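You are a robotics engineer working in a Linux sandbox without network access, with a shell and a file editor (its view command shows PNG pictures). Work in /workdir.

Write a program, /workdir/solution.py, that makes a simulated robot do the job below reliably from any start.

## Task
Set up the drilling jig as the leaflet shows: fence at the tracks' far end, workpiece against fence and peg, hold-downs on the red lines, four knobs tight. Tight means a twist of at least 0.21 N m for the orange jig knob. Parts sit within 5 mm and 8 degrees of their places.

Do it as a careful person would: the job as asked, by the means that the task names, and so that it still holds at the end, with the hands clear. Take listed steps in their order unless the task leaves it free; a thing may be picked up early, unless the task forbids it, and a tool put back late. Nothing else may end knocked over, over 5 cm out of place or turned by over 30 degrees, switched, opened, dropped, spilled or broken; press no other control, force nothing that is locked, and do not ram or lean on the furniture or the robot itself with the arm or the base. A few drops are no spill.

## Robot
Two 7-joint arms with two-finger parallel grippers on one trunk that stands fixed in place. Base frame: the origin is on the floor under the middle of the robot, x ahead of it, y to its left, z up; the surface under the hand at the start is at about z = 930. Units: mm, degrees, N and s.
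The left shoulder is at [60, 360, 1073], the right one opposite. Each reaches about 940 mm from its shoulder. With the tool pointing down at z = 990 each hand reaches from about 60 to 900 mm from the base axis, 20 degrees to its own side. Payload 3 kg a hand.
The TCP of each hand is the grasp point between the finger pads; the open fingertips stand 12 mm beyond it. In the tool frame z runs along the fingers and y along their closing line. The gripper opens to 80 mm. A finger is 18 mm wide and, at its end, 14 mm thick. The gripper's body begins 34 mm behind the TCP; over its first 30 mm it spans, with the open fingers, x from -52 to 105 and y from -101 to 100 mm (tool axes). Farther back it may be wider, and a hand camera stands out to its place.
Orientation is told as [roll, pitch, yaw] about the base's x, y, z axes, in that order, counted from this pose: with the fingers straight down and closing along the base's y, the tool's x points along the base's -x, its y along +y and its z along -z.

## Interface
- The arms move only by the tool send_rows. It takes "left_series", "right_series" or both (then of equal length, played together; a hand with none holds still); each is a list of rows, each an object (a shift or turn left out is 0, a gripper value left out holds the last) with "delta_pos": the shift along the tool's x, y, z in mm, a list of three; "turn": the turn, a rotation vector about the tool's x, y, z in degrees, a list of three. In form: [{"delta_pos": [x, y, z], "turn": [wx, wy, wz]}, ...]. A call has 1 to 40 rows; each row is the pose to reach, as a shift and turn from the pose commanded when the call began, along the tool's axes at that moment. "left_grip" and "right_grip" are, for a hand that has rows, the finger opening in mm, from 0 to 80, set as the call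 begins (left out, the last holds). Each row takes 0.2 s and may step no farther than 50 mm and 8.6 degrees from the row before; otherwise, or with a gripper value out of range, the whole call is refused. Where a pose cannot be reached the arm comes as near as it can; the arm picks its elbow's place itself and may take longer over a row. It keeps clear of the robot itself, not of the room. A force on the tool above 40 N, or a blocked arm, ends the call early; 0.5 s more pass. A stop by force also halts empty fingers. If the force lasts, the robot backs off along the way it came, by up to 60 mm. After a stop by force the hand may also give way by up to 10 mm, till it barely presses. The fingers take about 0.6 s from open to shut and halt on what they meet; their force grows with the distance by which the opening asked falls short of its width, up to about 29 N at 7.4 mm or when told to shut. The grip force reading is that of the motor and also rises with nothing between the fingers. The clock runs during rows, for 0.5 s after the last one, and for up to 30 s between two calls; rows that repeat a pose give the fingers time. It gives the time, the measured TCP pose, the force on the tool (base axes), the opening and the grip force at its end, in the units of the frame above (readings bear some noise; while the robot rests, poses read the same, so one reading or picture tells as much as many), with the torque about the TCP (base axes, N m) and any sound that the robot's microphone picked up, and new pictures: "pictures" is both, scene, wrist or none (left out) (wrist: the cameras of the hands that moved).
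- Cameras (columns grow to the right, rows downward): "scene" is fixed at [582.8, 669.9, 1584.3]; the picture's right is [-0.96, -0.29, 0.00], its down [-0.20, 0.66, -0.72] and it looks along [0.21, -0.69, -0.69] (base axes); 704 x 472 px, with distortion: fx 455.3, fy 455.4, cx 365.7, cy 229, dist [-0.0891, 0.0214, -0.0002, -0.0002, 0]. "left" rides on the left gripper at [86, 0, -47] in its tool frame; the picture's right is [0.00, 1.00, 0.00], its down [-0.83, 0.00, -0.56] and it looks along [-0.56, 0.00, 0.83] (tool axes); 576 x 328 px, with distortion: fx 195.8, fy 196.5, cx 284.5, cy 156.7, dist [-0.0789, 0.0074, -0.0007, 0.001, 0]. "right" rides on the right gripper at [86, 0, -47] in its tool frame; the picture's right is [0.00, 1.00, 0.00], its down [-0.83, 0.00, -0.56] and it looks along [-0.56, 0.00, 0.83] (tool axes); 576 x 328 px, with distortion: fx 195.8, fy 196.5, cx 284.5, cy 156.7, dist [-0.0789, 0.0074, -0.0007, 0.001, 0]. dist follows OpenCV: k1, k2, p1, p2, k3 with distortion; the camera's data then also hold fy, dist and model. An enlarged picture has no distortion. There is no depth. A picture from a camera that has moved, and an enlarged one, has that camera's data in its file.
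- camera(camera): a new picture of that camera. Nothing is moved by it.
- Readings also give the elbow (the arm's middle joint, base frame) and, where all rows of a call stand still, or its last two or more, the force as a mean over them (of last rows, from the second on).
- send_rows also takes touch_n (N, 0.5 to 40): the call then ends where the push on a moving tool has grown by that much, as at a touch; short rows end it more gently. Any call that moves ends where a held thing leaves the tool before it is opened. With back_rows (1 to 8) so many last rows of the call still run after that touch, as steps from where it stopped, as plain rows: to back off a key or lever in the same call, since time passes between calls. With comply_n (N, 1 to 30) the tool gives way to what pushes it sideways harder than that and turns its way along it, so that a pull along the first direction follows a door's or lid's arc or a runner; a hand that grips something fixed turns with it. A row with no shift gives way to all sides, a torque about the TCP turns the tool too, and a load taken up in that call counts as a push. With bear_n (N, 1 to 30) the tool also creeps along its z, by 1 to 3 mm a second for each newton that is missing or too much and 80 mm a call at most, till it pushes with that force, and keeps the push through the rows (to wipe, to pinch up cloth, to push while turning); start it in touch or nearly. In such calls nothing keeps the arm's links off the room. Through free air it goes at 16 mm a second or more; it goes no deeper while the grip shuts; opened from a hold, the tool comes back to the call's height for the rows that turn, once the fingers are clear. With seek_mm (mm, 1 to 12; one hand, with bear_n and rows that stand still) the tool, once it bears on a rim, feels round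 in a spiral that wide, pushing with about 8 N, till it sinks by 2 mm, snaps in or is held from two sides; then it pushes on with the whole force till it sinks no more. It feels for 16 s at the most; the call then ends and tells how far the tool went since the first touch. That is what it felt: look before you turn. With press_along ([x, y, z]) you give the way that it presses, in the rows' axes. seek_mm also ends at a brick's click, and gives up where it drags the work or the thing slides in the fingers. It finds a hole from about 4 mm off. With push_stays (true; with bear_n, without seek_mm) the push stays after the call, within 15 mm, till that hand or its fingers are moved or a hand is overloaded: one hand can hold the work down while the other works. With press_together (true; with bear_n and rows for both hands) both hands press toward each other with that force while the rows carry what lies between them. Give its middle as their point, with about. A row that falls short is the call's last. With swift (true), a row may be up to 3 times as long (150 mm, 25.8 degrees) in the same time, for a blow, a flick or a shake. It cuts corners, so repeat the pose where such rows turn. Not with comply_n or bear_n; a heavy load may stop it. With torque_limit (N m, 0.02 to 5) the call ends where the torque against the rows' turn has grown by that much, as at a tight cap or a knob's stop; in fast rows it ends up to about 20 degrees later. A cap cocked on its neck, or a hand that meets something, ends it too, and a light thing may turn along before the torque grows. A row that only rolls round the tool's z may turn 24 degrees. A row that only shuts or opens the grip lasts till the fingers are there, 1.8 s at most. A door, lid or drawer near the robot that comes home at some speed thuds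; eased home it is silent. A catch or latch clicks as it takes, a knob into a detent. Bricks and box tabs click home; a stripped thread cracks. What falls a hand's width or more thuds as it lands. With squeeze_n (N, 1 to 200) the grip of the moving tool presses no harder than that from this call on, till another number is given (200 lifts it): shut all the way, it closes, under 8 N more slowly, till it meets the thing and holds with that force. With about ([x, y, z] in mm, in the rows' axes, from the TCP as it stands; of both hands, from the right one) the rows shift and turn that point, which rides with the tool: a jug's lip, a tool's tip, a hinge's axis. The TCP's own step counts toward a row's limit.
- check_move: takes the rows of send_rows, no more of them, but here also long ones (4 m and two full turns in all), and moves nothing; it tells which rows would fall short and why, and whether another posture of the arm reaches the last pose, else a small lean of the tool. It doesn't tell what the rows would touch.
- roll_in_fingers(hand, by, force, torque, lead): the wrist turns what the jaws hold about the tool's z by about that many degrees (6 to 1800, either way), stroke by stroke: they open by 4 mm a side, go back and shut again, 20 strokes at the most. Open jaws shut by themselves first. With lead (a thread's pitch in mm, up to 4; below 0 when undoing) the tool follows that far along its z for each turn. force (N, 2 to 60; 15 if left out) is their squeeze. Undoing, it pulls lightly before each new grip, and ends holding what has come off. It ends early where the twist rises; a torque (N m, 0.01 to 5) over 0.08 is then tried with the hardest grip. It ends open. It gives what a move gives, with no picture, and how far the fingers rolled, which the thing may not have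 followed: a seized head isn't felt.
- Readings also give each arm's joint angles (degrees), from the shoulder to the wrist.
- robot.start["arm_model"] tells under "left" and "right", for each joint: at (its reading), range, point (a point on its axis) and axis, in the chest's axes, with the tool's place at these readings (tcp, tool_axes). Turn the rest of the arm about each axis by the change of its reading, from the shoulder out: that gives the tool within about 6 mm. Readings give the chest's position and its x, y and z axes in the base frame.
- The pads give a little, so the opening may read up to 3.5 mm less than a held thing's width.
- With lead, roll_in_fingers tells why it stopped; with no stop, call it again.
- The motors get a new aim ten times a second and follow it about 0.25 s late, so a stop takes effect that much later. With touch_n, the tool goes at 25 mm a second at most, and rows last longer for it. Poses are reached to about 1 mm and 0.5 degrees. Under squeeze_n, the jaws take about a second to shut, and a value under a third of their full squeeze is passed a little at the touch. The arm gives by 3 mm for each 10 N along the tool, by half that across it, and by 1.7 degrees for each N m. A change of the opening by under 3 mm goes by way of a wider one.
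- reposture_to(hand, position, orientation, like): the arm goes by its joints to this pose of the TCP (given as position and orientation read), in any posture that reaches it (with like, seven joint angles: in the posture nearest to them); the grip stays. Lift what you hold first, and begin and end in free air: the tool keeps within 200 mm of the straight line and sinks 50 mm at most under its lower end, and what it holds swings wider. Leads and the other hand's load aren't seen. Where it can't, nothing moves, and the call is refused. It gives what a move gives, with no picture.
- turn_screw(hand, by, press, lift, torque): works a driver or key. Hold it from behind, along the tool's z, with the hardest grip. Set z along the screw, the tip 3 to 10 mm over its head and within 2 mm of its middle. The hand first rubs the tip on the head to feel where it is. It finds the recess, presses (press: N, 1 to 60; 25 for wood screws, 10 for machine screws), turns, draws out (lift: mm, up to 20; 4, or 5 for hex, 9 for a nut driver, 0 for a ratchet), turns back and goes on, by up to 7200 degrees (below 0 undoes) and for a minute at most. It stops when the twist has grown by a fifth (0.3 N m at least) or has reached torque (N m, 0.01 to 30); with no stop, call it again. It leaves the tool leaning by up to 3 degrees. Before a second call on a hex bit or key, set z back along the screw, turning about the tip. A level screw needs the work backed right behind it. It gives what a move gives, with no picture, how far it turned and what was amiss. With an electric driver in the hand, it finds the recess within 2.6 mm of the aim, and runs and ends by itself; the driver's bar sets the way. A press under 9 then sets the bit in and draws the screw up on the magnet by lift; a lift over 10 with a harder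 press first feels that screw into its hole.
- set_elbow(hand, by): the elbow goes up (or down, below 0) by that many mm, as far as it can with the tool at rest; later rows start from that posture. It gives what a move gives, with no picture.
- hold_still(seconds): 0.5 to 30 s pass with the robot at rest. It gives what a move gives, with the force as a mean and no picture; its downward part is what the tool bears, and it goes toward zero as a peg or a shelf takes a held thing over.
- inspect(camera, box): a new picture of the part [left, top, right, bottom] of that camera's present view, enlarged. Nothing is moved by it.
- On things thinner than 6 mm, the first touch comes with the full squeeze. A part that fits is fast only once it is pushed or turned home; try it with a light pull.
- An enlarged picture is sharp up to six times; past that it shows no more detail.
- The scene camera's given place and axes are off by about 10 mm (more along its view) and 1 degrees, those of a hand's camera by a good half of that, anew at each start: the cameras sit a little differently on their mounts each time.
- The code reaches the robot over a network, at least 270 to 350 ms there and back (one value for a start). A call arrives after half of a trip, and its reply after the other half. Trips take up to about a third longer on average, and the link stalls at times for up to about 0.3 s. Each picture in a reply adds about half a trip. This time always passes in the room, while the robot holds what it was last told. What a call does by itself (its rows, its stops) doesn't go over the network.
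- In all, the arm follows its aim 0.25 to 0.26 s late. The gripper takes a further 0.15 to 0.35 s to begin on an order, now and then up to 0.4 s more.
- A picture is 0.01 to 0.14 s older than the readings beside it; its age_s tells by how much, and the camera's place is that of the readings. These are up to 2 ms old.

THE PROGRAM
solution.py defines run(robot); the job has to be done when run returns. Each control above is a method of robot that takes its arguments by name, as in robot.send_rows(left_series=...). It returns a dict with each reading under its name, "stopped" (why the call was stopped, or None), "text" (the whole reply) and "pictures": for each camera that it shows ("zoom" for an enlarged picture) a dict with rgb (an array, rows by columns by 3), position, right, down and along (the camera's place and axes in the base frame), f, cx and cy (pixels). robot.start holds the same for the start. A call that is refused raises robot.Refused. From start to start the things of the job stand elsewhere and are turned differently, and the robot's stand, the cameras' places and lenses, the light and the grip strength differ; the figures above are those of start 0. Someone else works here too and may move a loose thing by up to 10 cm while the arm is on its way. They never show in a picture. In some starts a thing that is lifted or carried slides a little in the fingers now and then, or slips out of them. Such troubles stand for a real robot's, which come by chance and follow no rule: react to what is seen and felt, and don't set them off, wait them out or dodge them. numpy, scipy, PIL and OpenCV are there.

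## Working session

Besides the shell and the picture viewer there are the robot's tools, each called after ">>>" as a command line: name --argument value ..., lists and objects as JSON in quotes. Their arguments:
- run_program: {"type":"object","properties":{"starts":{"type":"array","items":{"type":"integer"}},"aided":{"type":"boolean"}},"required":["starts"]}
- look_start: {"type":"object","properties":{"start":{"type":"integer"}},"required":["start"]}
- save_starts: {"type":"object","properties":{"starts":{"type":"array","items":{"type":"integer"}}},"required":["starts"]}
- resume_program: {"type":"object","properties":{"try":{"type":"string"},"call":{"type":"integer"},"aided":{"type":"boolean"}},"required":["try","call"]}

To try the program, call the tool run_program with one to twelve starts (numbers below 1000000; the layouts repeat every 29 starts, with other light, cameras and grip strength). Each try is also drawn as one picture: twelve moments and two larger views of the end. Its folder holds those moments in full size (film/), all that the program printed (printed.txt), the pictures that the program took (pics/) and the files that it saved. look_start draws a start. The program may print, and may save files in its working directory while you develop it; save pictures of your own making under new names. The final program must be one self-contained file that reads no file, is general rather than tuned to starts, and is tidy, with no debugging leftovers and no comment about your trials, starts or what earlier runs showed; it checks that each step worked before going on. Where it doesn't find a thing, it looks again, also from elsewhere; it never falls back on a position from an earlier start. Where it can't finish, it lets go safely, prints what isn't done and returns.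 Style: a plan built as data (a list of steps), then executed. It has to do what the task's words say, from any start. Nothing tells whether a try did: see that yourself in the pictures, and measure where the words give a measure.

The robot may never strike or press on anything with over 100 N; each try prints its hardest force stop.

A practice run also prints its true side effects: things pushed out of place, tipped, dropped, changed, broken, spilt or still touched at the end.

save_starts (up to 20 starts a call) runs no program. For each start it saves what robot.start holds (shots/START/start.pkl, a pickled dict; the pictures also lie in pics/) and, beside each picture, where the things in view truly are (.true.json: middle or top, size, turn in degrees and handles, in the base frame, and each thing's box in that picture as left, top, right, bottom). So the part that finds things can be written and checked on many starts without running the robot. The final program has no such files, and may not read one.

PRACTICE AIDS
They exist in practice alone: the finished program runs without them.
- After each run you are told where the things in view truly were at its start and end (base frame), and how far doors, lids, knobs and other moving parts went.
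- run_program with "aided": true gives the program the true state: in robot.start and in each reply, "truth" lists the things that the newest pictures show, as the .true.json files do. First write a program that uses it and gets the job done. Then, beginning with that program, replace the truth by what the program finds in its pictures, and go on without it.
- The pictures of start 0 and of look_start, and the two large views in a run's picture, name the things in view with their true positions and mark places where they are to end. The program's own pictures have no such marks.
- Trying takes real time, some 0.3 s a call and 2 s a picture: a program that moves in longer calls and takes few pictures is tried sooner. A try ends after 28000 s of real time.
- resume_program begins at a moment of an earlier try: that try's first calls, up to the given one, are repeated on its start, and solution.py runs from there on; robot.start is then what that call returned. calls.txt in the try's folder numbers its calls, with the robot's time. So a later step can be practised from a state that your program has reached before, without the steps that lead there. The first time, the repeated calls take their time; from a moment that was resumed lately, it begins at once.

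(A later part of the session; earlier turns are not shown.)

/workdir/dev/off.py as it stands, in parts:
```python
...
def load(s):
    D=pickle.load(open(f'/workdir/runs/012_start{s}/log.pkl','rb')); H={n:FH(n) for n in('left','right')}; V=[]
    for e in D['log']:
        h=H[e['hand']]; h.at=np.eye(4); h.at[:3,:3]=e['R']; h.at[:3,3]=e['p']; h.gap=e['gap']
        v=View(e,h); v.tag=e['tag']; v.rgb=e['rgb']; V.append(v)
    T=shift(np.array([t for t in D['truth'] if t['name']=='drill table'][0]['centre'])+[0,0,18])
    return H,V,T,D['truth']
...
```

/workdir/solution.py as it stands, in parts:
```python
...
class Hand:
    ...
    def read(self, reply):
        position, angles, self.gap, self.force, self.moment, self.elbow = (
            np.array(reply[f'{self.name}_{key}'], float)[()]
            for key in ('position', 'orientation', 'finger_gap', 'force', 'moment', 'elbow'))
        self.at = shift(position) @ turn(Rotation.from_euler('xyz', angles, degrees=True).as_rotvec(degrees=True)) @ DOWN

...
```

>>> run_program --starts '[183,184,185,186,187,188,189,190,191,192,193,194]' --aided false

```text
start 183: the program ran to its end; ended at 3038 s after 1462 calls; force stops 0; side effects: none; picture: runs/029_start183/film.png
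truly, at the start (base frame, mm): stop peg middle [764.0, 258.0, 964.0], turned -129.0 degrees; walnut jig fence middle [735.0, 190.0, 958.0], turned 5.0 degrees; cherry workpiece middle [655.0, -219.0, 952.0], turned 0.0 degrees; hold-down arm middle [790.0, -251.0, 958.0], turned -90.0 degrees; hold-down arm middle [732.0, -418.0, 937.0], turned -16.0 degrees; track bolt middle [771.0, 383.0, 955.0], turned 23.0 degrees; track bolt middle [580.0, 289.0, 967.0], turned 103.0 degrees; track bolt middle [822.0, 358.0, 967.0], turned -98.0 degrees; track bolt middle [876.0, 285.0, 967.0], turned 167.0 degrees; orange jig knob middle [615.0, -329.0, 953.0], turned -28.0 degrees; orange jig knob middle [611.0, -459.0, 941.0], turned 14.0 degrees; orange jig knob middle [744.0, -310.0, 953.0], turned -5.0 degrees; orange jig knob middle [670.0, -436.0, 941.0], turned -158.0 degrees; drill table middle [710.0, -10.0, 960.0], turned -90.0 degrees; jig parts board middle [740.0, -10.0, 946.0], turned -90.0 degrees
truly, at the end (base frame, mm): stop peg middle [758.0, 64.0, 980.0], turned -135.0 degrees; walnut jig fence middle [796.0, -10.0, 994.0], turned 90.0 degrees; cherry workpiece middle [743.0, -9.0, 988.0], turned 90.0 degrees; hold-down arm middle [731.0, 81.0, 994.0], turned 90.0 degrees; hold-down arm middle [729.0, -101.0, 994.0], turned -91.0 degrees; track bolt middle [795.0, -110.0, 993.0], turned -93.0 degrees; track bolt middle [731.0, 90.0, 993.0], turned 87.0 degrees; track bolt middle [795.0, 90.0, 993.0], turned -93.0 degrees; track bolt middle [729.0, -110.0, 993.0], turned 87.0 degrees; orange jig knob middle [795.0, 90.0, 1021.0], turned -55.0 degrees; orange jig knob middle [731.0, 90.0, 1021.0], turned 160.0 degrees; orange jig knob middle [795.0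, -110.0, 1021.0], turned -167.0 degrees; orange jig knob middle [729.0, -110.0, 1021.0], turned 50.0 degrees; spare bar lamp middle [527.0, 717.0, 941.0], turned -172.0 degrees
right clamp bolt: the bolt slipped out of the fingers
right clamp bolt: the bolt has slid too far in the fingers
right clamp bolt: the bolt has slid too far in the fingers
right clamp bolt: the bolt has slid too far in the fingers
right clamp knob: the knob slipped out of the fingers
the jig is set up

start 184: the program ran to its end; ended at 2206 s after 1053 calls; force stops 0; side effects: none; picture: runs/029_start184/film.png
truly, at the start (base frame, mm): stop peg middle [877.0, 309.0, 964.0], turned -27.0 degrees; walnut jig fence middle [715.0, 247.0, 958.0], turned 0.0 degrees; cherry workpiece middle [655.0, -169.0, 952.0], turned 0.0 degrees; hold-down arm middle [821.0, -343.0, 950.0], turned -144.0 degrees; hold-down arm middle [779.0, -261.0, 949.0], turned 21.0 degrees; track bolt middle [513.0, 51.0, 937.0], turned -6.0 degrees; track bolt middle [778.0, 382.0, 967.0], turned 22.0 degrees; track bolt middle [562.0, 377.0, 967.0], turned 124.0 degrees; track bolt middle [613.0, 460.0, 955.0], turned -53.0 degrees; orange jig knob middle [615.0, -245.0, 953.0], turned 180.0 degrees; orange jig knob middle [545.0, -272.0, 945.0], turned 79.0 degrees; orange jig knob middle [668.0, -234.0, 953.0], turned 9.0 degrees; orange jig knob middle [664.0, -395.0, 941.0], turned -91.0 degrees; drill table middle [710.0, 40.0, 960.0], turned -90.0 degrees; jig parts board middle [740.0, 40.0, 946.0], turned -90.0 degrees
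truly, at the end (base frame, mm): stop peg middle [758.0, 114.0, 980.0], turned -126.0 degrees; walnut jig fence middle [796.0, 40.0, 994.0], turned 90.0 degrees; cherry workpiece middle [742.0, 41.0, 988.0], turned 90.0 degrees; hold-down arm middle [729.0, -51.0, 994.0], turned -90.0 degrees; hold-down arm middle [729.0, 131.0, 994.0], turned 90.0 degrees; track bolt middle [795.0, 140.0, 993.0], turned -93.0 degrees; track bolt middle [795.0, -60.0, 993.0], turned -93.0 degrees; track bolt middle [729.0, -60.0, 993.0], turned 87.0 degrees; track bolt middle [729.0, 140.0, 993.0], turned -93.0 degrees; orange jig knob middle [729.0, -60.0, 1021.0], turned 84.0 degrees; orange jig knob middle [729.0, 140.0, 1021.0], turned 69.0 degrees; orange jig knob middle [795.0, 140.0, 1021.0], turned -106.0 degrees; orange jig knob middle [795.0, -60.0, 1021.0], turned 46.0 degrees; end chest top drawer middle [514.0, -580.0, 785.0], slid to 0.0 (shut 0.0, open 420.0); spare bar lamp middle [528.0, 767.0, 941.0], turned -172.0 degrees; long cardboard box middle [740.0, -680.0, 1030.0], turned -178.0 degrees
truly, parts that move: end chest top drawer slides from 0 (shut) to 420 (open) mm: 0 at the start, 0 to 0 on the way, 0 at the end; end chest second drawer slides from 0 (shut) to 420 (open) mm: 0 at the start, 0 to 0 on the way, 0 at the end
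the jig is set up

start 185: the program ran to its end; ended at 2221 s after 1089 calls; force stops 0; side effects: none; picture: runs/029_start185/film.png
truly, at the start (base frame, mm): stop peg middle [804.0, 438.0, 964.0], turned -128.0 degrees; walnut jig fence middle [712.0, 338.0, 958.0], turned 163.0 degrees; cherry workpiece middle [655.0, -119.0, 952.0], turned 0.0 degrees; hold-down arm middle [780.0, -120.0, 958.0], turned -118.0 degrees; hold-down arm middle [786.0, -297.0, 943.0], turned -78.0 degrees; track bolt middle [563.0, 438.0, 967.0], turned -50.0 degrees; track bolt middle [549.0, 154.0, 955.0], turned -177.0 degrees; track bolt middle [850.0, 452.0, 967.0], turned -130.0 degrees; track bolt middle [904.0, 367.0, 967.0], turned 83.0 degrees; orange jig knob middle [615.0, -195.0, 953.0], turned 180.0 degrees; orange jig knob middle [615.0, -260.0, 953.0], turned 180.0 degrees; orange jig knob middle [717.0, -195.0, 953.0], turned -119.0 degrees; orange jig knob middle [775.0, -227.0, 953.0], turned -84.0 degrees; drill table middle [710.0, 90.0, 960.0], turned -90.0 degrees; jig parts board middle [740.0, 90.0, 946.0], turned -90.0 degrees
truly, at the end (base frame, mm): stop peg middle [758.0, 164.0, 980.0], turned -165.0 degrees; walnut jig fence middle [795.0, 90.0, 994.0], turned 90.0 degrees; cherry workpiece middle [741.0, 91.0, 988.0], turned 90.0 degrees; hold-down arm middle [731.0, 181.0, 994.0], turned 88.0 degrees; hold-down arm middle [730.0, -1.0, 994.0], turned -90.0 degrees; track bolt middle [795.0, -10.0, 993.0], turned -93.0 degrees; track bolt middle [796.0, 190.0, 993.0], turned -93.0 degrees; track bolt middle [731.0, 190.0, 993.0], turned 88.0 degrees; track bolt middle [730.0, -10.0, 993.0], turned -93.0 degrees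; orange jig knob middle [796.0, 190.0, 1021.0], turned 17.0 degrees; orange jig knob middle [731.0, 190.0, 1021.0], turned 65.0 degrees; orange jig knob middle [730.0, -10.0, 1021.0], turned 144.0 degrees; orange jig knob middle [795.0, -10.0, 1021.0], turned 46.0 degrees; end chest top drawer middle [514.0, -530.0, 785.0], slid to 0.0 (shut 0.0, open 420.0); long cardboard box middle [740.0, -630.0, 1030.0], turned -178.0 degrees
truly, parts that move: end chest top drawer slides from 0 (shut) to 420 (open) mm: 0 at the start, 0 to 0 on the way, 0 at the end
left fence knob: the knob has been moved
left fence knob: the knob is no longer where it lay
the jig is set up

start 186: the program ran to its end; ended at 2181 s after 1083 calls; force stops 0; side effects: none; picture: runs/029_start186/film.png
truly, at the start (base frame, mm): stop peg middle [823.0, 407.0, 964.0], turned -171.0 degrees; walnut jig fence middle [715.0, 247.0, 958.0], turned 0.0 degrees; cherry workpiece middle [655.0, -169.0, 952.0], turned 0.0 degrees; hold-down arm middle [815.0, -173.0, 958.0], turned -74.0 degrees; hold-down arm middle [790.0, -364.0, 942.0], turned 8.0 degrees; track bolt middle [676.0, 356.0, 967.0], turned -23.0 degrees; track bolt middle [687.0, 471.0, 955.0], turned 156.0 degrees; track bolt middle [525.0, 293.0, 955.0], turned -55.0 degrees; track bolt middle [844.0, 366.0, 967.0], turned 135.0 degrees; orange jig knob middle [537.0, -253.0, 941.0], turned -131.0 degrees; orange jig knob middle [572.0, -392.0, 941.0], turned -148.0 degrees; orange jig knob middle [708.0, -245.0, 953.0], turned -111.0 degrees; orange jig knob middle [667.0, -323.0, 953.0], turned 70.0 degrees; drill table middle [710.0, 40.0, 960.0], turned -90.0 degrees; jig parts board middle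 [740.0, 40.0, 946.0], turned -90.0 degrees
truly, at the end (base frame, mm): stop peg middle [758.0, 114.0, 980.0], turned 165.0 degrees; walnut jig fence middle [795.0, 40.0, 994.0], turned -90.0 degrees; cherry workpiece middle [742.0, 41.0, 988.0], turned 90.0 degrees; hold-down arm middle [731.0, 131.0, 994.0], turned 92.0 degrees; hold-down arm middle [730.0, -51.0, 994.0], turned -90.0 degrees; track bolt middle [795.0, -60.0, 993.0], turned -93.0 degrees; track bolt middle [796.0, 140.0, 993.0], turned 87.0 degrees; track bolt middle [731.0, 140.0, 993.0], turned -93.0 degrees; track bolt middle [730.0, -60.0, 993.0], turned 87.0 degrees; orange jig knob middle [731.0, 140.0, 1021.0], turned -170.0 degrees; orange jig knob middle [796.0, 140.0, 1021.0], turned 84.0 degrees; orange jig knob middle [730.0, -60.0, 1021.0], turned 140.0 degrees; orange jig knob middle [795.0, -60.0, 1021.0], turned -134.0 degrees; end chest top drawer middle [514.0, -580.0, 785.0], slid to 0.0 (shut 0.0, open 420.0); spare bar lamp middle [528.0, 767.0, 941.0], turned -172.0 degrees; long cardboard box middle [740.0, -680.0, 1030.0], turned -178.0 degrees
truly, parts that move: end chest top drawer slides from 0 (shut) to 420 (open) mm: 0 at the start, 0 to 0 on the way, 0 at the end; end chest second drawer slides from 0 (shut) to 420 (open) mm: 0 at the start, 0 to 0 on the way, 0 at the end
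right fence knob: the knob is no longer where it lay
the jig is set up

start 187: the program ran to its end; ended at 2246 s after 1107 calls; force stops 0; side effects: none; picture: runs/029_start187/film.png
truly, at the start (base frame, mm): stop peg middle [887.0, 373.0, 964.0], turned 103.0 degrees; walnut jig fence middle [757.0, 230.0, 958.0], turned 1.0 degrees; cherry workpiece middle [655.0, -169.0, 952.0], turned 0.0 degrees; hold-down arm middle [810.0, -151.0, 958.0], turned 156.0 degrees; hold-down arm middle [831.0, -313.0, 949.0], turned -163.0 degrees; track bolt middle [744.0, 292.0, 967.0], turned 100.0 degrees; track bolt middle [844.0, 395.0, 967.0], turned -37.0 degrees; track bolt middle [874.0, 300.0, 967.0], turned -66.0 degrees; track bolt middle [529.0, 416.0, 955.0], turned -135.0 degrees; orange jig knob middle [588.0, -245.0, 953.0], turned -117.0 degrees; orange jig knob middle [620.0, -403.0, 941.0], turned -149.0 degrees; orange jig knob middle [680.0, -285.0, 953.0], turned 128.0 degrees; orange jig knob middle [739.0, -385.0, 941.0], turned 147.0 degrees; drill table middle [710.0, 40.0, 960.0], turned -90.0 degrees; jig parts board middle [740.0, 40.0, 946.0], turned -90.0 degrees
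truly, at the end (base frame, mm): stop peg middle [759.0, 113.0, 980.0], turned 14.0 degrees; walnut jig fence middle [796.0, 39.0, 994.0], turned -90.0 degrees; cherry workpiece middle [743.0, 40.0, 988.0], turned 90.0 degrees; hold-down arm middle [730.0, 130.0, 994.0], turned 91.0 degrees; hold-down arm middle [730.0, -51.0, 994.0], turned -89.0 degrees; track bolt middle [795.0, 139.0, 993.0], turned 87.0 degrees; track bolt middle [731.0, 139.0, 993.0], turned -93.0 degrees; track bolt middle [731.0, -61.0, 993.0], turned -93.0 degrees; track bolt middle [795.0, -61.0, 993.0], turned -92.0 degrees; orange jig knob middle [731.0, -60.0, 1021.0], turned 144.0 degrees; orange jig knob middle [731.0, 139.0, 1021.0], turned -26.0 degrees; orange jig knob middle [795.0, 139.0, 1021.0], turned 27.0 degrees; orange jig knob middle [795.0, -61.0, 1021.0], turned -55.0 degrees; spare bar lamp middle [528.0, 767.0, 941.0], turned -172.0 degrees; long cardboard box middle [740.0, -680.0, 1030.0], turned -178.0 degrees
right fence bolt: it is not in the track
the jig is set up

start 188: the program ran to its end; ended at 2040 s after 953 calls; force stops 0; side effects: none; picture: runs/029_start188/film.png
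truly, at the start (base frame, mm): stop peg middle [845.0, 409.0, 964.0], turned -79.0 degrees; walnut jig fence middle [683.0, 250.0, 958.0], turned -6.0 degrees; cherry workpiece middle [655.0, -169.0, 952.0], turned 0.0 degrees; hold-down arm middle [726.0, -371.0, 943.0], turned -95.0 degrees; hold-down arm middle [850.0, -201.0, 958.0], turned -90.0 degrees; track bolt middle [679.0, 456.0, 955.0], turned -45.0 degrees; track bolt middle [544.0, 166.0, 955.0], turned -96.0 degrees; track bolt middle [610.0, 428.0, 955.0], turned 77.0 degrees; track bolt middle [515.0, 396.0, 937.0], turned -171.0 degrees; orange jig knob middle [615.0, -245.0, 953.0], turned 180.0 degrees; orange jig knob middle [555.0, -348.0, 945.0], turned 179.0 degrees; orange jig knob middle [736.0, -281.0, 953.0], turned -12.0 degrees; orange jig knob middle [654.0, -392.0, 941.0], turned 14.0 degrees; drill table middle [710.0, 40.0, 960.0], turned -90.0 degrees; jig parts board middle [740.0, 40.0, 946.0], turned -90.0 degrees
truly, at the end (base frame, mm): stop peg middle [759.0, 114.0, 980.0], turned -110.0 degrees; walnut jig fence middle [796.0, 39.0, 994.0], turned 90.0 degrees; cherry workpiece middle [743.0, 41.0, 988.0], turned 90.0 degrees; hold-down arm middle [730.0, -51.0, 994.0], turned -90.0 degrees; hold-down arm middle [731.0, 130.0, 994.0], turned 90.0 degrees; track bolt middle [795.0, -60.0, 993.0], turned -92.0 degrees; track bolt middle [796.0, 140.0, 993.0], turned -93.0 degrees; track bolt middle [731.0, 140.0, 993.0], turned 87.0 degrees; track bolt middle [730.0, -60.0, 993.0], turned 87.0 degrees; orange jig knob middle [796.0, 140.0, 1021.0], turned 81.0 degrees; orange jig knob middle [731.0, 140.0, 1021.0], turned 122.0 degrees; orange jig knob middle [795.0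, -60.0, 1021.0], turned 160.0 degrees; orange jig knob middle [730.0, -60.0, 1021.0], turned -97.0 degrees; end chest top drawer middle [514.0, -580.0, 785.0], slid to 0.0 (shut 0.0, open 420.0); spare bar lamp middle [527.0, 767.0, 941.0], turned -172.0 degrees; long cardboard box middle [740.0, -680.0, 1030.0], turned -178.0 degrees
truly, parts that move: end chest top drawer slides from 0 (shut) to 420 (open) mm: 0 at the start, 0 to 0 on the way, 0 at the end; end chest second drawer slides from 0 (shut) to 420 (open) mm: 0 at the start, 0 to 0 on the way, 0 at the end
the jig is set up

start 189: the program ran to its end; ended at 2104 s after 995 calls; force stops 0; side effects: none; picture: runs/029_start189/film.png
truly, at the start (base frame, mm): stop peg middle [725.0, 444.0, 938.0], turned 10.0 degrees; walnut jig fence middle [715.0, 247.0, 958.0], turned 0.0 degrees; cherry workpiece middle [655.0, -169.0, 952.0], turned 0.0 degrees; hold-down arm middle [867.0, -214.0, 949.0], turned -134.0 degrees; hold-down arm middle [780.0, -362.0, 942.0], turned -174.0 degrees; track bolt middle [576.0, 375.0, 967.0], turned -4.0 degrees; track bolt middle [530.0, 46.0, 955.0], turned 161.0 degrees; track bolt middle [533.0, 294.0, 955.0], turned 94.0 degrees; track bolt middle [663.0, 325.0, 967.0], turned -156.0 degrees; orange jig knob middle [538.0, -210.0, 941.0], turned -104.0 degrees; orange jig knob middle [529.0, -326.0, 941.0], turned 11.0 degrees; orange jig knob middle [715.0, -258.0, 953.0], turned 88.0 degrees; orange jig knob middle [685.0, -368.0, 941.0], turned 77.0 degrees; drill table middle [710.0, 40.0, 960.0], turned -90.0 degrees; jig parts board middle [740.0, 40.0, 946.0], turned -90.0 degrees
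truly, at the end (base frame, mm): stop peg middle [758.0, 112.0, 980.0], turned -163.0 degrees; walnut jig fence middle [794.0, 38.0, 994.0], turned -91.0 degrees; cherry workpiece middle [740.0, 39.0, 988.0], turned 90.0 degrees; hold-down arm middle [731.0, 129.0, 994.0], turned 90.0 degrees; hold-down arm middle [729.0, -53.0, 994.0], turned -91.0 degrees; track bolt middle [730.0, 139.0, 993.0], turned -93.0 degrees; track bolt middle [795.0, 138.0, 993.0], turned 87.0 degrees; track bolt middle [728.0, -61.0, 993.0], turned 87.0 degrees; track bolt middle [793.0, -62.0, 993.0], turned 87.0 degrees; orange jig knob middle [730.0, 139.0, 1021.0], turned 172.0 degrees; orange jig knob middle [728.0, -61.0, 1021.0], turned -97.0 degrees; orange jig knob middle [793.0, -62.0, 1021.0], turned -124.0 degrees; orange jig knob middle [795.0, 138.0, 1021.0], turned -98.0 degrees; end chest top drawer middle [514.0, -580.0, 785.0], slid to 0.0 (shut 0.0, open 420.0); spare bar lamp middle [528.0, 767.0, 941.0], turned -172.0 degrees; long cardboard box middle [740.0, -680.0, 1030.0], turned -178.0 degrees
truly, parts that move: end chest top drawer slides from 0 (shut) to 420 (open) mm: 0 at the start, 0 to 0 on the way, 0 at the end; end chest second drawer slides from 0 (shut) to 420 (open) mm: 0 at the start, 0 to 0 on the way, 0 at the end
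workpiece: the work slipped out of the fingers
right hold-down: the hold is no longer where it lay
the jig is set up

start 190: the program ran to its end; ended at 1944 s after 947 calls; force stops 0; side effects: none; picture: runs/029_start190/film.png
truly, at the start (base frame, mm): stop peg middle [866.0, 428.0, 964.0], turned -23.0 degrees; walnut jig fence middle [765.0, 297.0, 958.0], turned 0.0 degrees; cherry workpiece middle [705.0, -119.0, 952.0], turned 0.0 degrees; hold-down arm middle [727.0, -335.0, 937.0], turned 150.0 degrees; hold-down arm middle [843.0, -160.0, 949.0], turned -1.0 degrees; track bolt middle [666.0, 511.0, 938.0], turned 3.0 degrees; track bolt middle [613.0, 101.0, 967.0], turned 43.0 degrees; track bolt middle [937.0, 358.0, 967.0], turned 145.0 degrees; track bolt middle [576.0, 429.0, 955.0], turned 57.0 degrees; orange jig knob middle [613.0, -233.0, 953.0], turned 109.0 degrees; orange jig knob middle [665.0, -260.0, 953.0], turned 180.0 degrees; orange jig knob middle [803.0, -237.0, 953.0], turned 125.0 degrees; orange jig knob middle [740.0, -260.0, 953.0], turned 180.0 degrees; drill table middle [760.0, 90.0, 960.0], turned -90.0 degrees; jig parts board middle [790.0, 90.0, 946.0], turned -90.0 degrees
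truly, at the end (base frame, mm): stop peg middle [808.0, 163.0, 980.0], turned -104.0 degrees; walnut jig fence middle [845.0, 89.0, 994.0], turned -90.0 degrees; cherry workpiece middle [792.0, 89.0, 988.0], turned 90.0 degrees; hold-down arm middle [782.0, -3.0, 994.0], turned -90.0 degrees; hold-down arm middle [779.0, 180.0, 994.0], turned 91.0 degrees; track bolt middle [782.0, -11.0, 993.0], turned -92.0 degrees; track bolt middle [844.0, 189.0, 993.0], turned -92.0 degrees; track bolt middle [779.0, 188.0, 993.0], turned -92.0 degrees; track bolt middle [846.0, -11.0, 993.0], turned 88.0 degrees; orange jig knob middle [779.0, 188.0, 1021.0], turned 128.0 degrees; orange jig knob middle [844.0, 189.0, 1021.0], turned 114.0 degrees; orange jig knob middle [846.0, -11.0, 1021.0], turned -68.0 degrees; orange jig knob middle [782.0, -11.0, 1021.0], turned -39.0 degrees; end chest top drawer middle [564.0, -530.0, 785.0], slid to 0.0 (shut 0.0, open 420.0)
truly, parts that move: end chest top drawer slides from 0 (shut) to 420 (open) mm: 0 at the start, 0 to 0 on the way, 0 at the end; end chest second drawer slides from 0 (shut) to 420 (open) mm: 0 at the start, 0 to 0 on the way, 0 at the end
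the jig is set up

start 191: the program ran to its end; ended at 1912 s after 922 calls; force stops 0; side effects: none; picture: runs/029_start191/film.png
truly, at the start (base frame, mm): stop peg middle [854.0, 363.0, 964.0], turned 178.0 degrees; walnut jig fence middle [715.0, 247.0, 958.0], turned 0.0 degrees; cherry workpiece middle [655.0, -169.0, 952.0], turned 0.0 degrees; hold-down arm middle [811.0, -335.0, 943.0], turned -124.0 degrees; hold-down arm middle [820.0, -226.0, 949.0], turned 95.0 degrees; track bolt middle [780.0, 412.0, 967.0], turned 14.0 degrees; track bolt middle [737.0, 334.0, 967.0], turned -164.0 degrees; track bolt middle [702.0, 468.0, 955.0], turned -47.0 degrees; track bolt middle [544.0, 340.0, 955.0], turned 151.0 degrees; orange jig knob middle [534.0, -261.0, 941.0], turned -12.0 degrees; orange jig knob middle [600.0, -365.0, 941.0], turned 81.0 degrees; orange jig knob middle [644.0, -257.0, 953.0], turned 102.0 degrees; orange jig knob middle [742.0, -284.0, 953.0], turned -170.0 degrees; drill table middle [710.0, 40.0, 960.0], turned -90.0 degrees; jig parts board middle [740.0, 40.0, 946.0], turned -90.0 degrees
truly, at the end (base frame, mm): stop peg middle [758.0, 114.0, 980.0], turned 122.0 degrees; walnut jig fence middle [796.0, 40.0, 994.0], turned -90.0 degrees; cherry workpiece middle [742.0, 41.0, 988.0], turned 90.0 degrees; hold-down arm middle [731.0, 131.0, 994.0], turned 91.0 degrees; hold-down arm middle [729.0, -51.0, 994.0], turned -91.0 degrees; track bolt middle [795.0, 140.0, 993.0], turned -93.0 degrees; track bolt middle [795.0, -60.0, 993.0], turned 88.0 degrees; track bolt middle [730.0, 140.0, 993.0], turned -93.0 degrees; track bolt middle [730.0, -60.0, 993.0], turned 87.0 degrees; orange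 jig knob middle [730.0, 140.0, 1021.0], turned -114.0 degrees; orange jig knob middle [730.0, -60.0, 1021.0], turned -95.0 degrees; orange jig knob middle [795.0, 140.0, 1021.0], turned -23.0 degrees; orange jig knob middle [795.0, -60.0, 1021.0], turned -13.0 degrees; end chest top drawer middle [514.0, -580.0, 785.0], slid to 0.0 (shut 0.0, open 420.0); spare bar lamp middle [528.0, 767.0, 941.0], turned -172.0 degrees; long cardboard box middle [740.0, -680.0, 1030.0], turned -178.0 degrees
truly, parts that move: end chest top drawer slides from 0 (shut) to 420 (open) mm: 0 at the start, 0 to 0 on the way, 0 at the end; end chest second drawer slides from 0 (shut) to 420 (open) mm: 0 at the start, 0 to 0 on the way, 0 at the end
the jig is set up

start 192: the program ran to its end; ended at 1783 s after 850 calls; force stops 0; side effects: none; picture: runs/029_start192/film.png
truly, at the start (base frame, mm): stop peg middle [821.0, 388.0, 964.0], turned -156.0 degrees; walnut jig fence middle [675.0, 252.0, 958.0], turned -177.0 degrees; cherry workpiece middle [655.0, -169.0, 952.0], turned 0.0 degrees; hold-down arm middle [757.0, -230.0, 949.0], turned -8.0 degrees; hold-down arm middle [854.0, -272.0, 949.0], turned -70.0 degrees; track bolt middle [874.0, 378.0, 967.0], turned -89.0 degrees; track bolt middle [532.0, 334.0, 955.0], turned 104.0 degrees; track bolt middle [543.0, 135.0, 955.0], turned 139.0 degrees; track bolt middle [902.0, 319.0, 967.0], turned 78.0 degrees; orange jig knob middle [615.0, -245.0, 953.0], turned -180.0 degrees; orange jig knob middle [635.0, -321.0, 953.0], turned 67.0 degrees; orange jig knob middle [690.0, -245.0, 953.0], turned -180.0 degrees; orange jig knob middle [773.0, -352.0, 941.0], turned 162.0 degrees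; drill table middle [710.0, 40.0, 960.0], turned -90.0 degrees; jig parts board middle [740.0, 40.0, 946.0], turned -90.0 degrees
truly, at the end (base frame, mm): stop peg middle [759.0, 113.0, 980.0], turned 172.0 degrees; walnut jig fence middle [796.0, 40.0, 994.0], turned -90.0 degrees; cherry workpiece middle [743.0, 40.0, 988.0], turned 90.0 degrees; hold-down arm middle [730.0, -51.0, 994.0], turned -91.0 degrees; hold-down arm middle [730.0, 130.0, 994.0], turned 88.0 degrees; track bolt middle [731.0, 140.0, 993.0], turned -93.0 degrees; track bolt middle [796.0, -60.0, 993.0], turned 87.0 degrees; track bolt middle [796.0, 140.0, 993.0], turned 87.0 degrees; track bolt middle [731.0, -60.0, 993.0], turned -93.0 degrees; orange jig knob middle [731.0, -60.0, 1021.0], turned 87.0 degrees; orange jig knob middle [796.0, -60.0, 1021.0], turned -132.0 degrees; orange jig knob middle [796.0, 140.0, 1021.0], turned 97.0 degrees; orange jig knob middle [731.0, 140.0, 1021.0], turned -23.0 degrees; end chest top drawer middle [514.0, -580.0, 785.0], slid to 0.0 (shut 0.0, open 420.0); spare bar lamp middle [527.0, 767.0, 941.0], turned -172.0 degrees; long cardboard box middle [740.0, -680.0, 1030.0], turned -178.0 degrees
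truly, parts that move: end chest top drawer slides from 0 (shut) to 420 (open) mm: 0 at the start, 0 to 0 on the way, 0 at the end
the jig is set up

start 193: the program ran to its end; ended at 1831 s after 900 calls; force stops 0; side effects: none; picture: runs/029_start193/film.png
truly, at the start (base frame, mm): stop peg middle [769.0, 381.0, 964.0], turned 59.0 degrees; walnut jig fence middle [715.0, 247.0, 958.0], turned 0.0 degrees; cherry workpiece middle [655.0, -169.0, 952.0], turned 0.0 degrees; hold-down arm middle [760.0, -305.0, 948.0], turned 87.0 degrees; hold-down arm middle [837.0, -231.0, 949.0], turned -113.0 degrees; track bolt middle [797.0, 434.0, 955.0], turned 107.0 degrees; track bolt middle [544.0, 280.0, 955.0], turned -104.0 degrees; track bolt middle [740.0, 342.0, 967.0], turned -104.0 degrees; track bolt middle [894.0, 261.0, 967.0], turned -150.0 degrees; orange jig knob middle [523.0, -186.0, 941.0], turned -22.0 degrees; orange jig knob middle [534.0, -309.0, 941.0], turned -145.0 degrees; orange jig knob middle [700.0, -236.0, 953.0], turned 41.0 degrees; orange jig knob middle [616.0, -347.0, 943.0], turned 5.0 degrees; drill table middle [710.0, 40.0, 960.0], turned -90.0 degrees; jig parts board middle [740.0, 40.0, 946.0], turned -90.0 degrees
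truly, at the end (base frame, mm): stop peg middle [759.0, 114.0, 980.0], turned 51.0 degrees; walnut jig fence middle [795.0, 40.0, 994.0], turned -90.0 degrees; cherry workpiece middle [742.0, 41.0, 988.0], turned 90.0 degrees; hold-down arm middle [731.0, -51.0, 994.0], turned -89.0 degrees; hold-down arm middle [731.0, 130.0, 994.0], turned 91.0 degrees; track bolt middle [796.0, 140.0, 993.0], turned 87.0 degrees; track bolt middle [731.0, 140.0, 993.0], turned -93.0 degrees; track bolt middle [796.0, -60.0, 993.0], turned -91.0 degrees; track bolt middle [731.0, -60.0, 993.0], turned 87.0 degrees; orange jig knob middle [731.0, -60.0, 1021.0], turned -95.0 degrees; orange jig knob middle [731.0, 140.0, 1021.0], turned 115.0 degrees; orange jig knob middle [796.0, -60.0, 1021.0], turned 180.0 degrees; orange jig knob middle [796.0, 140.0, 1021.0], turned -98.0 degrees; end chest top drawer middle [514.0, -580.0, 785.0], slid to 0.0 (shut 0.0, open 420.0); spare bar lamp middle [527.0, 767.0, 941.0], turned -172.0 degrees; long cardboard box middle [740.0, -680.0, 1030.0], turned -178.0 degrees
truly, parts that move: end chest top drawer slides from 0 (shut) to 420 (open) mm: 0 at the start, 0 to 0 on the way, 0 at the end; end chest second drawer slides from 0 (shut) to 420 (open) mm: 0 at the start, 0 to 0 on the way, 0 at the end
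the jig is set up

start 194: the program ran to its end; ended at 2164 s after 1089 calls; force stops 0; side effects: none; picture: runs/029_start194/film.png
truly, at the start (base frame, mm): stop peg middle [887.0, 213.0, 964.0], turned 114.0 degrees; walnut jig fence middle [715.0, 147.0, 958.0], turned 0.0 degrees; cherry workpiece middle [655.0, -269.0, 952.0], turned 0.0 degrees; hold-down arm middle [787.0, -348.0, 949.0], turned -1.0 degrees; hold-down arm middle [637.0, -481.0, 937.0], turned -88.0 degrees; track bolt middle [534.0, -36.0, 955.0], turned 50.0 degrees; track bolt middle [734.0, 366.0, 955.0], turned -146.0 degrees; track bolt middle [884.0, 45.0, 967.0], turned -4.0 degrees; track bolt middle [651.0, 199.0, 967.0], turned -104.0 degrees; orange jig knob middle [519.0, -328.0, 941.0], turned 105.0 degrees; orange jig knob middle [524.0, -439.0, 941.0], turned -85.0 degrees; orange jig knob middle [710.0, -350.0, 953.0], turned 97.0 degrees; orange jig knob middle [613.0, -405.0, 953.0], turned 45.0 degrees; drill table middle [710.0, -60.0, 960.0], turned -90.0 degrees; jig parts board middle [740.0, -60.0, 946.0], turned -90.0 degrees
truly, at the end (base frame, mm): stop peg middle [758.0, 15.0, 980.0], turned 55.0 degrees; walnut jig fence middle [795.0, -58.0, 994.0], turned 90.0 degrees; cherry workpiece middle [742.0, -58.0, 988.0], turned 90.0 degrees; hold-down arm middle [730.0, 32.0, 994.0], turned 91.0 degrees; hold-down arm middle [730.0, -150.0, 994.0], turned -90.0 degrees; track bolt middle [795.0, 41.0, 993.0], turned 87.0 degrees; track bolt middle [730.0, -159.0, 993.0], turned -93.0 degrees; track bolt middle [795.0, -159.0, 993.0], turned 88.0 degrees; track bolt middle [729.0, 41.0, 993.0], turned -93.0 degrees; orange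 jig knob middle [729.0, 41.0, 1021.0], turned -120.0 degrees; orange jig knob middle [730.0, -159.0, 1021.0], turned 113.0 degrees; orange jig knob middle [795.0, -159.0, 1021.0], turned 40.0 degrees; orange jig knob middle [795.0, 41.0, 1021.0], turned 171.0 degrees; spare bar lamp middle [527.0, 667.0, 941.0], turned -172.0 degrees
left clamp bolt: the bolt slipped out of the fingers
right clamp bolt: the bolt slipped out of the fingers
the jig is set up
```

```bash
cd /workdir
cmp solution.py dev/final_029.py && echo same; ls runs/029_start183 | head; tail -4 runs/029_start183/calls.txt | cut -c1-200
```

```text
same
calls.txt
film
film.png
pics
printed.txt
solution.py
1459 3034.1 s send_rows
1460 3034.5 s check_move
1461 3036.2 s send_rows
1462 3037.6 s set_elbow
```

View /workdir/runs/029_start183/film.png

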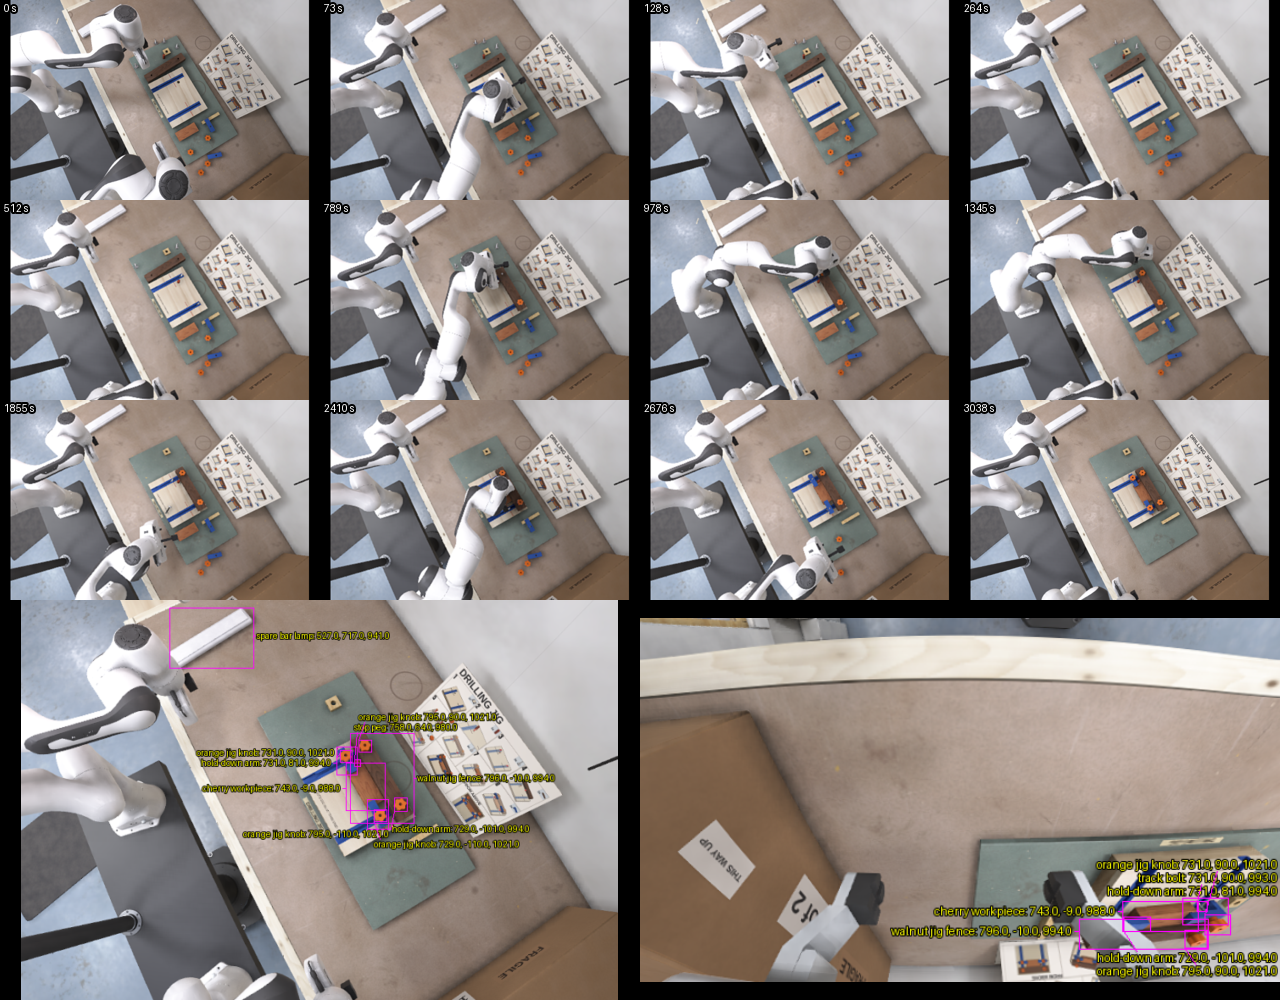

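```bash
cd /workdir && diff <(sed -n '/^class KnobJob/,/^class ClearJob/p' src_028/i_jobs.py) <(sed -n '/^class KnobJob/,/^class ClearJob/p' solution.py) && echo "KnobJob identical"; cd dev && cat > t46.py <<'EOF'
import sys,pickle,glob,re,numpy as np
out=[]
for d in sorted(glob.glob('/workdir/runs/028_*')):
    f=open(d+'/replies.pkl','rb'); C=[]
    while True:
        try: C.append(pickle.load(f))
        except EOFError: break
    log=open(d+'/log.txt').read()
    marks=[(int(a),b) for a,b in re.findall(r'\[(\d+) \d+s\] (=== STEP \d+|STROKE|DONE)',log)]
    for i,(n,m) in enumerate(marks):
        if m=='STROKE' and marks[i+1][1]!='STROKE':
            tw=[];gp=[]
            for name,k,r in C[n+1:marks[i+1][0]+1]:
                if name!='send_rows': continue
                h='left' if 'left_series' in k else 'right'
                if r[h+'_finger_gap']<36 and np.linalg.norm(k[h+'_series'][-1]['turn'])>.5: tw.append(r[h+'_moment'][2]); gp.append(r[h+'_finger_gap'])
            out.append((np.mean(tw[-3:]),max(tw),tw[-1],len(tw),gp[-1]-min(gp)))
o=np.array(out); print(len(o)); np.set_printoptions(precision=2,suppress=True,linewidth=170)
print('mean of last three',np.sort(o[:,0])); print('peak',np.sort(o[:,1])); print('steps',np.sort(o[:,3]).astype(int))
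EOF
python3 t46.py
python3 - <<'EOF'
# true end places from the reply of run 029: table start (x,y), peg, fence, work, holds, knobs
R={183:((710,-10),(758,64),(796,-10),(743,-9),[(731,81),(729,-101)],[(795,90),(731,90),(795,-110),(729,-110)]),
184:((710,40),(758,114),(796,40),(742,41),[(729,-51),(729,131)],[(729,-60),(729,140),(795,140),(795,-60)]),
185:((710,90),(758,164),(795,90),(741,91),[(731,181),(730,-1)],[(796,190),(731,190),(730,-10),(795,-10)]),
186:((710,40),(758,114),(795,40),(742,41),[(731,131),(730,-51)],[(731,140),(796,140),(730,-60),(795,-60)]),
187:((710,40),(759,113),(796,39),(743,40),[(730,130),(730,-51)],[(731,-60),(731,139),(795,139),(795,-61)]),
188:((710,40),(759,114),(796,39),(743,41),[(730,-51),(731,130)],[(796,140),(731,140),(795,-60),(730,-60)]),
189:((710,40),(758,112),(794,38),(740,39),[(731,129),(729,-53)],[(730,139),(728,-61),(793,-62),(795,138)]),
190:((760,90),(808,163),(845,89),(792,89),[(782,-3),(779,180)],[(779,188),(844,189),(846,-11),(782,-11)]),
191:((710,40),(758,114),(796,40),(742,41),[(731,131),(729,-51)],[(730,140),(730,-60),(795,140),(795,-60)]),
192:((710,40),(759,113),(796,40),(743,40),[(730,-51),(730,130)],[(731,-60),(796,-60),(796,140),(731,140)]),
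193:((710,40),(759,114),(795,40),(742,41),[(731,-51),(731,130)],[(731,-60),(731,140),(796,-60),(796,140)]),
194:((710,-60),(758,15),(795,-58),(742,-58),[(730,32),(730,-150)],[(729,41),(730,-159),(795,-159),(795,41)])}
import numpy as np
G=[[(48,73.3)],[(85.5,0)],[(32.5,.3)],[(20,91.1),(20,-91.1)],[(85.5,100),(85.5,-100),(20,100),(20,-100)]]
for s,(t,*ps) in R.items():
    print(s,round(max(np.linalg.norm(np.reshape(p,(-1,2))-t-np.array(g),axis=1).min() for p,gs in zip(ps,G) for g in gs),1),end='; ')
EOF
```

```text
KnobJob identical
48
mean of last three [0.45 0.46 0.46 0.46 0.46 0.46 0.47 0.47 0.47 0.47 0.47 0.47 0.48 0.48 0.48 0.48 0.48 0.49 0.5  0.5  0.5  0.51 0.51 0.51 0.51 0.51 0.51 0.51 0.52 0.52 0.52 0.53 0.53
 0.54 0.54 0.55 0.55 0.55 0.55 0.55 0.55 0.56 0.57 0.59 0.59 0.62 0.72 0.85]
peak [0.51 0.52 0.53 0.53 0.54 0.55 0.55 0.55 0.55 0.56 0.56 0.56 0.57 0.57 0.57 0.58 0.59 0.6  0.61 0.61 0.62 0.63 0.63 0.63 0.63 0.64 0.64 0.64 0.65 0.65 0.67 0.67 0.68
 0.69 0.69 0.69 0.69 0.7  0.72 0.73 0.73 0.75 0.77 0.8  0.83 0.83 0.96 0.99]
steps [ 3  3  3  3  3  3  3  3  3  3  5  6  6  6  6  6  6  6  7  7  7  7  7  8  8  8  8  8  8  8  8  8  8  8  8  9  9  9  9  9  9  9  9  9  9 10 11 14]
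183 1.0; 184 1.0; 185 1.7; 186 1.0; 187 1.4; 188 1.5; 189 3.2; 190 2.8; 191 1.0; 192 1.1; 193 1.5; 194 2.1; 
```

```bash
cd /workdir
cmp solution.py dev/final_029.py && echo unchanged
```

```text
unchanged
```

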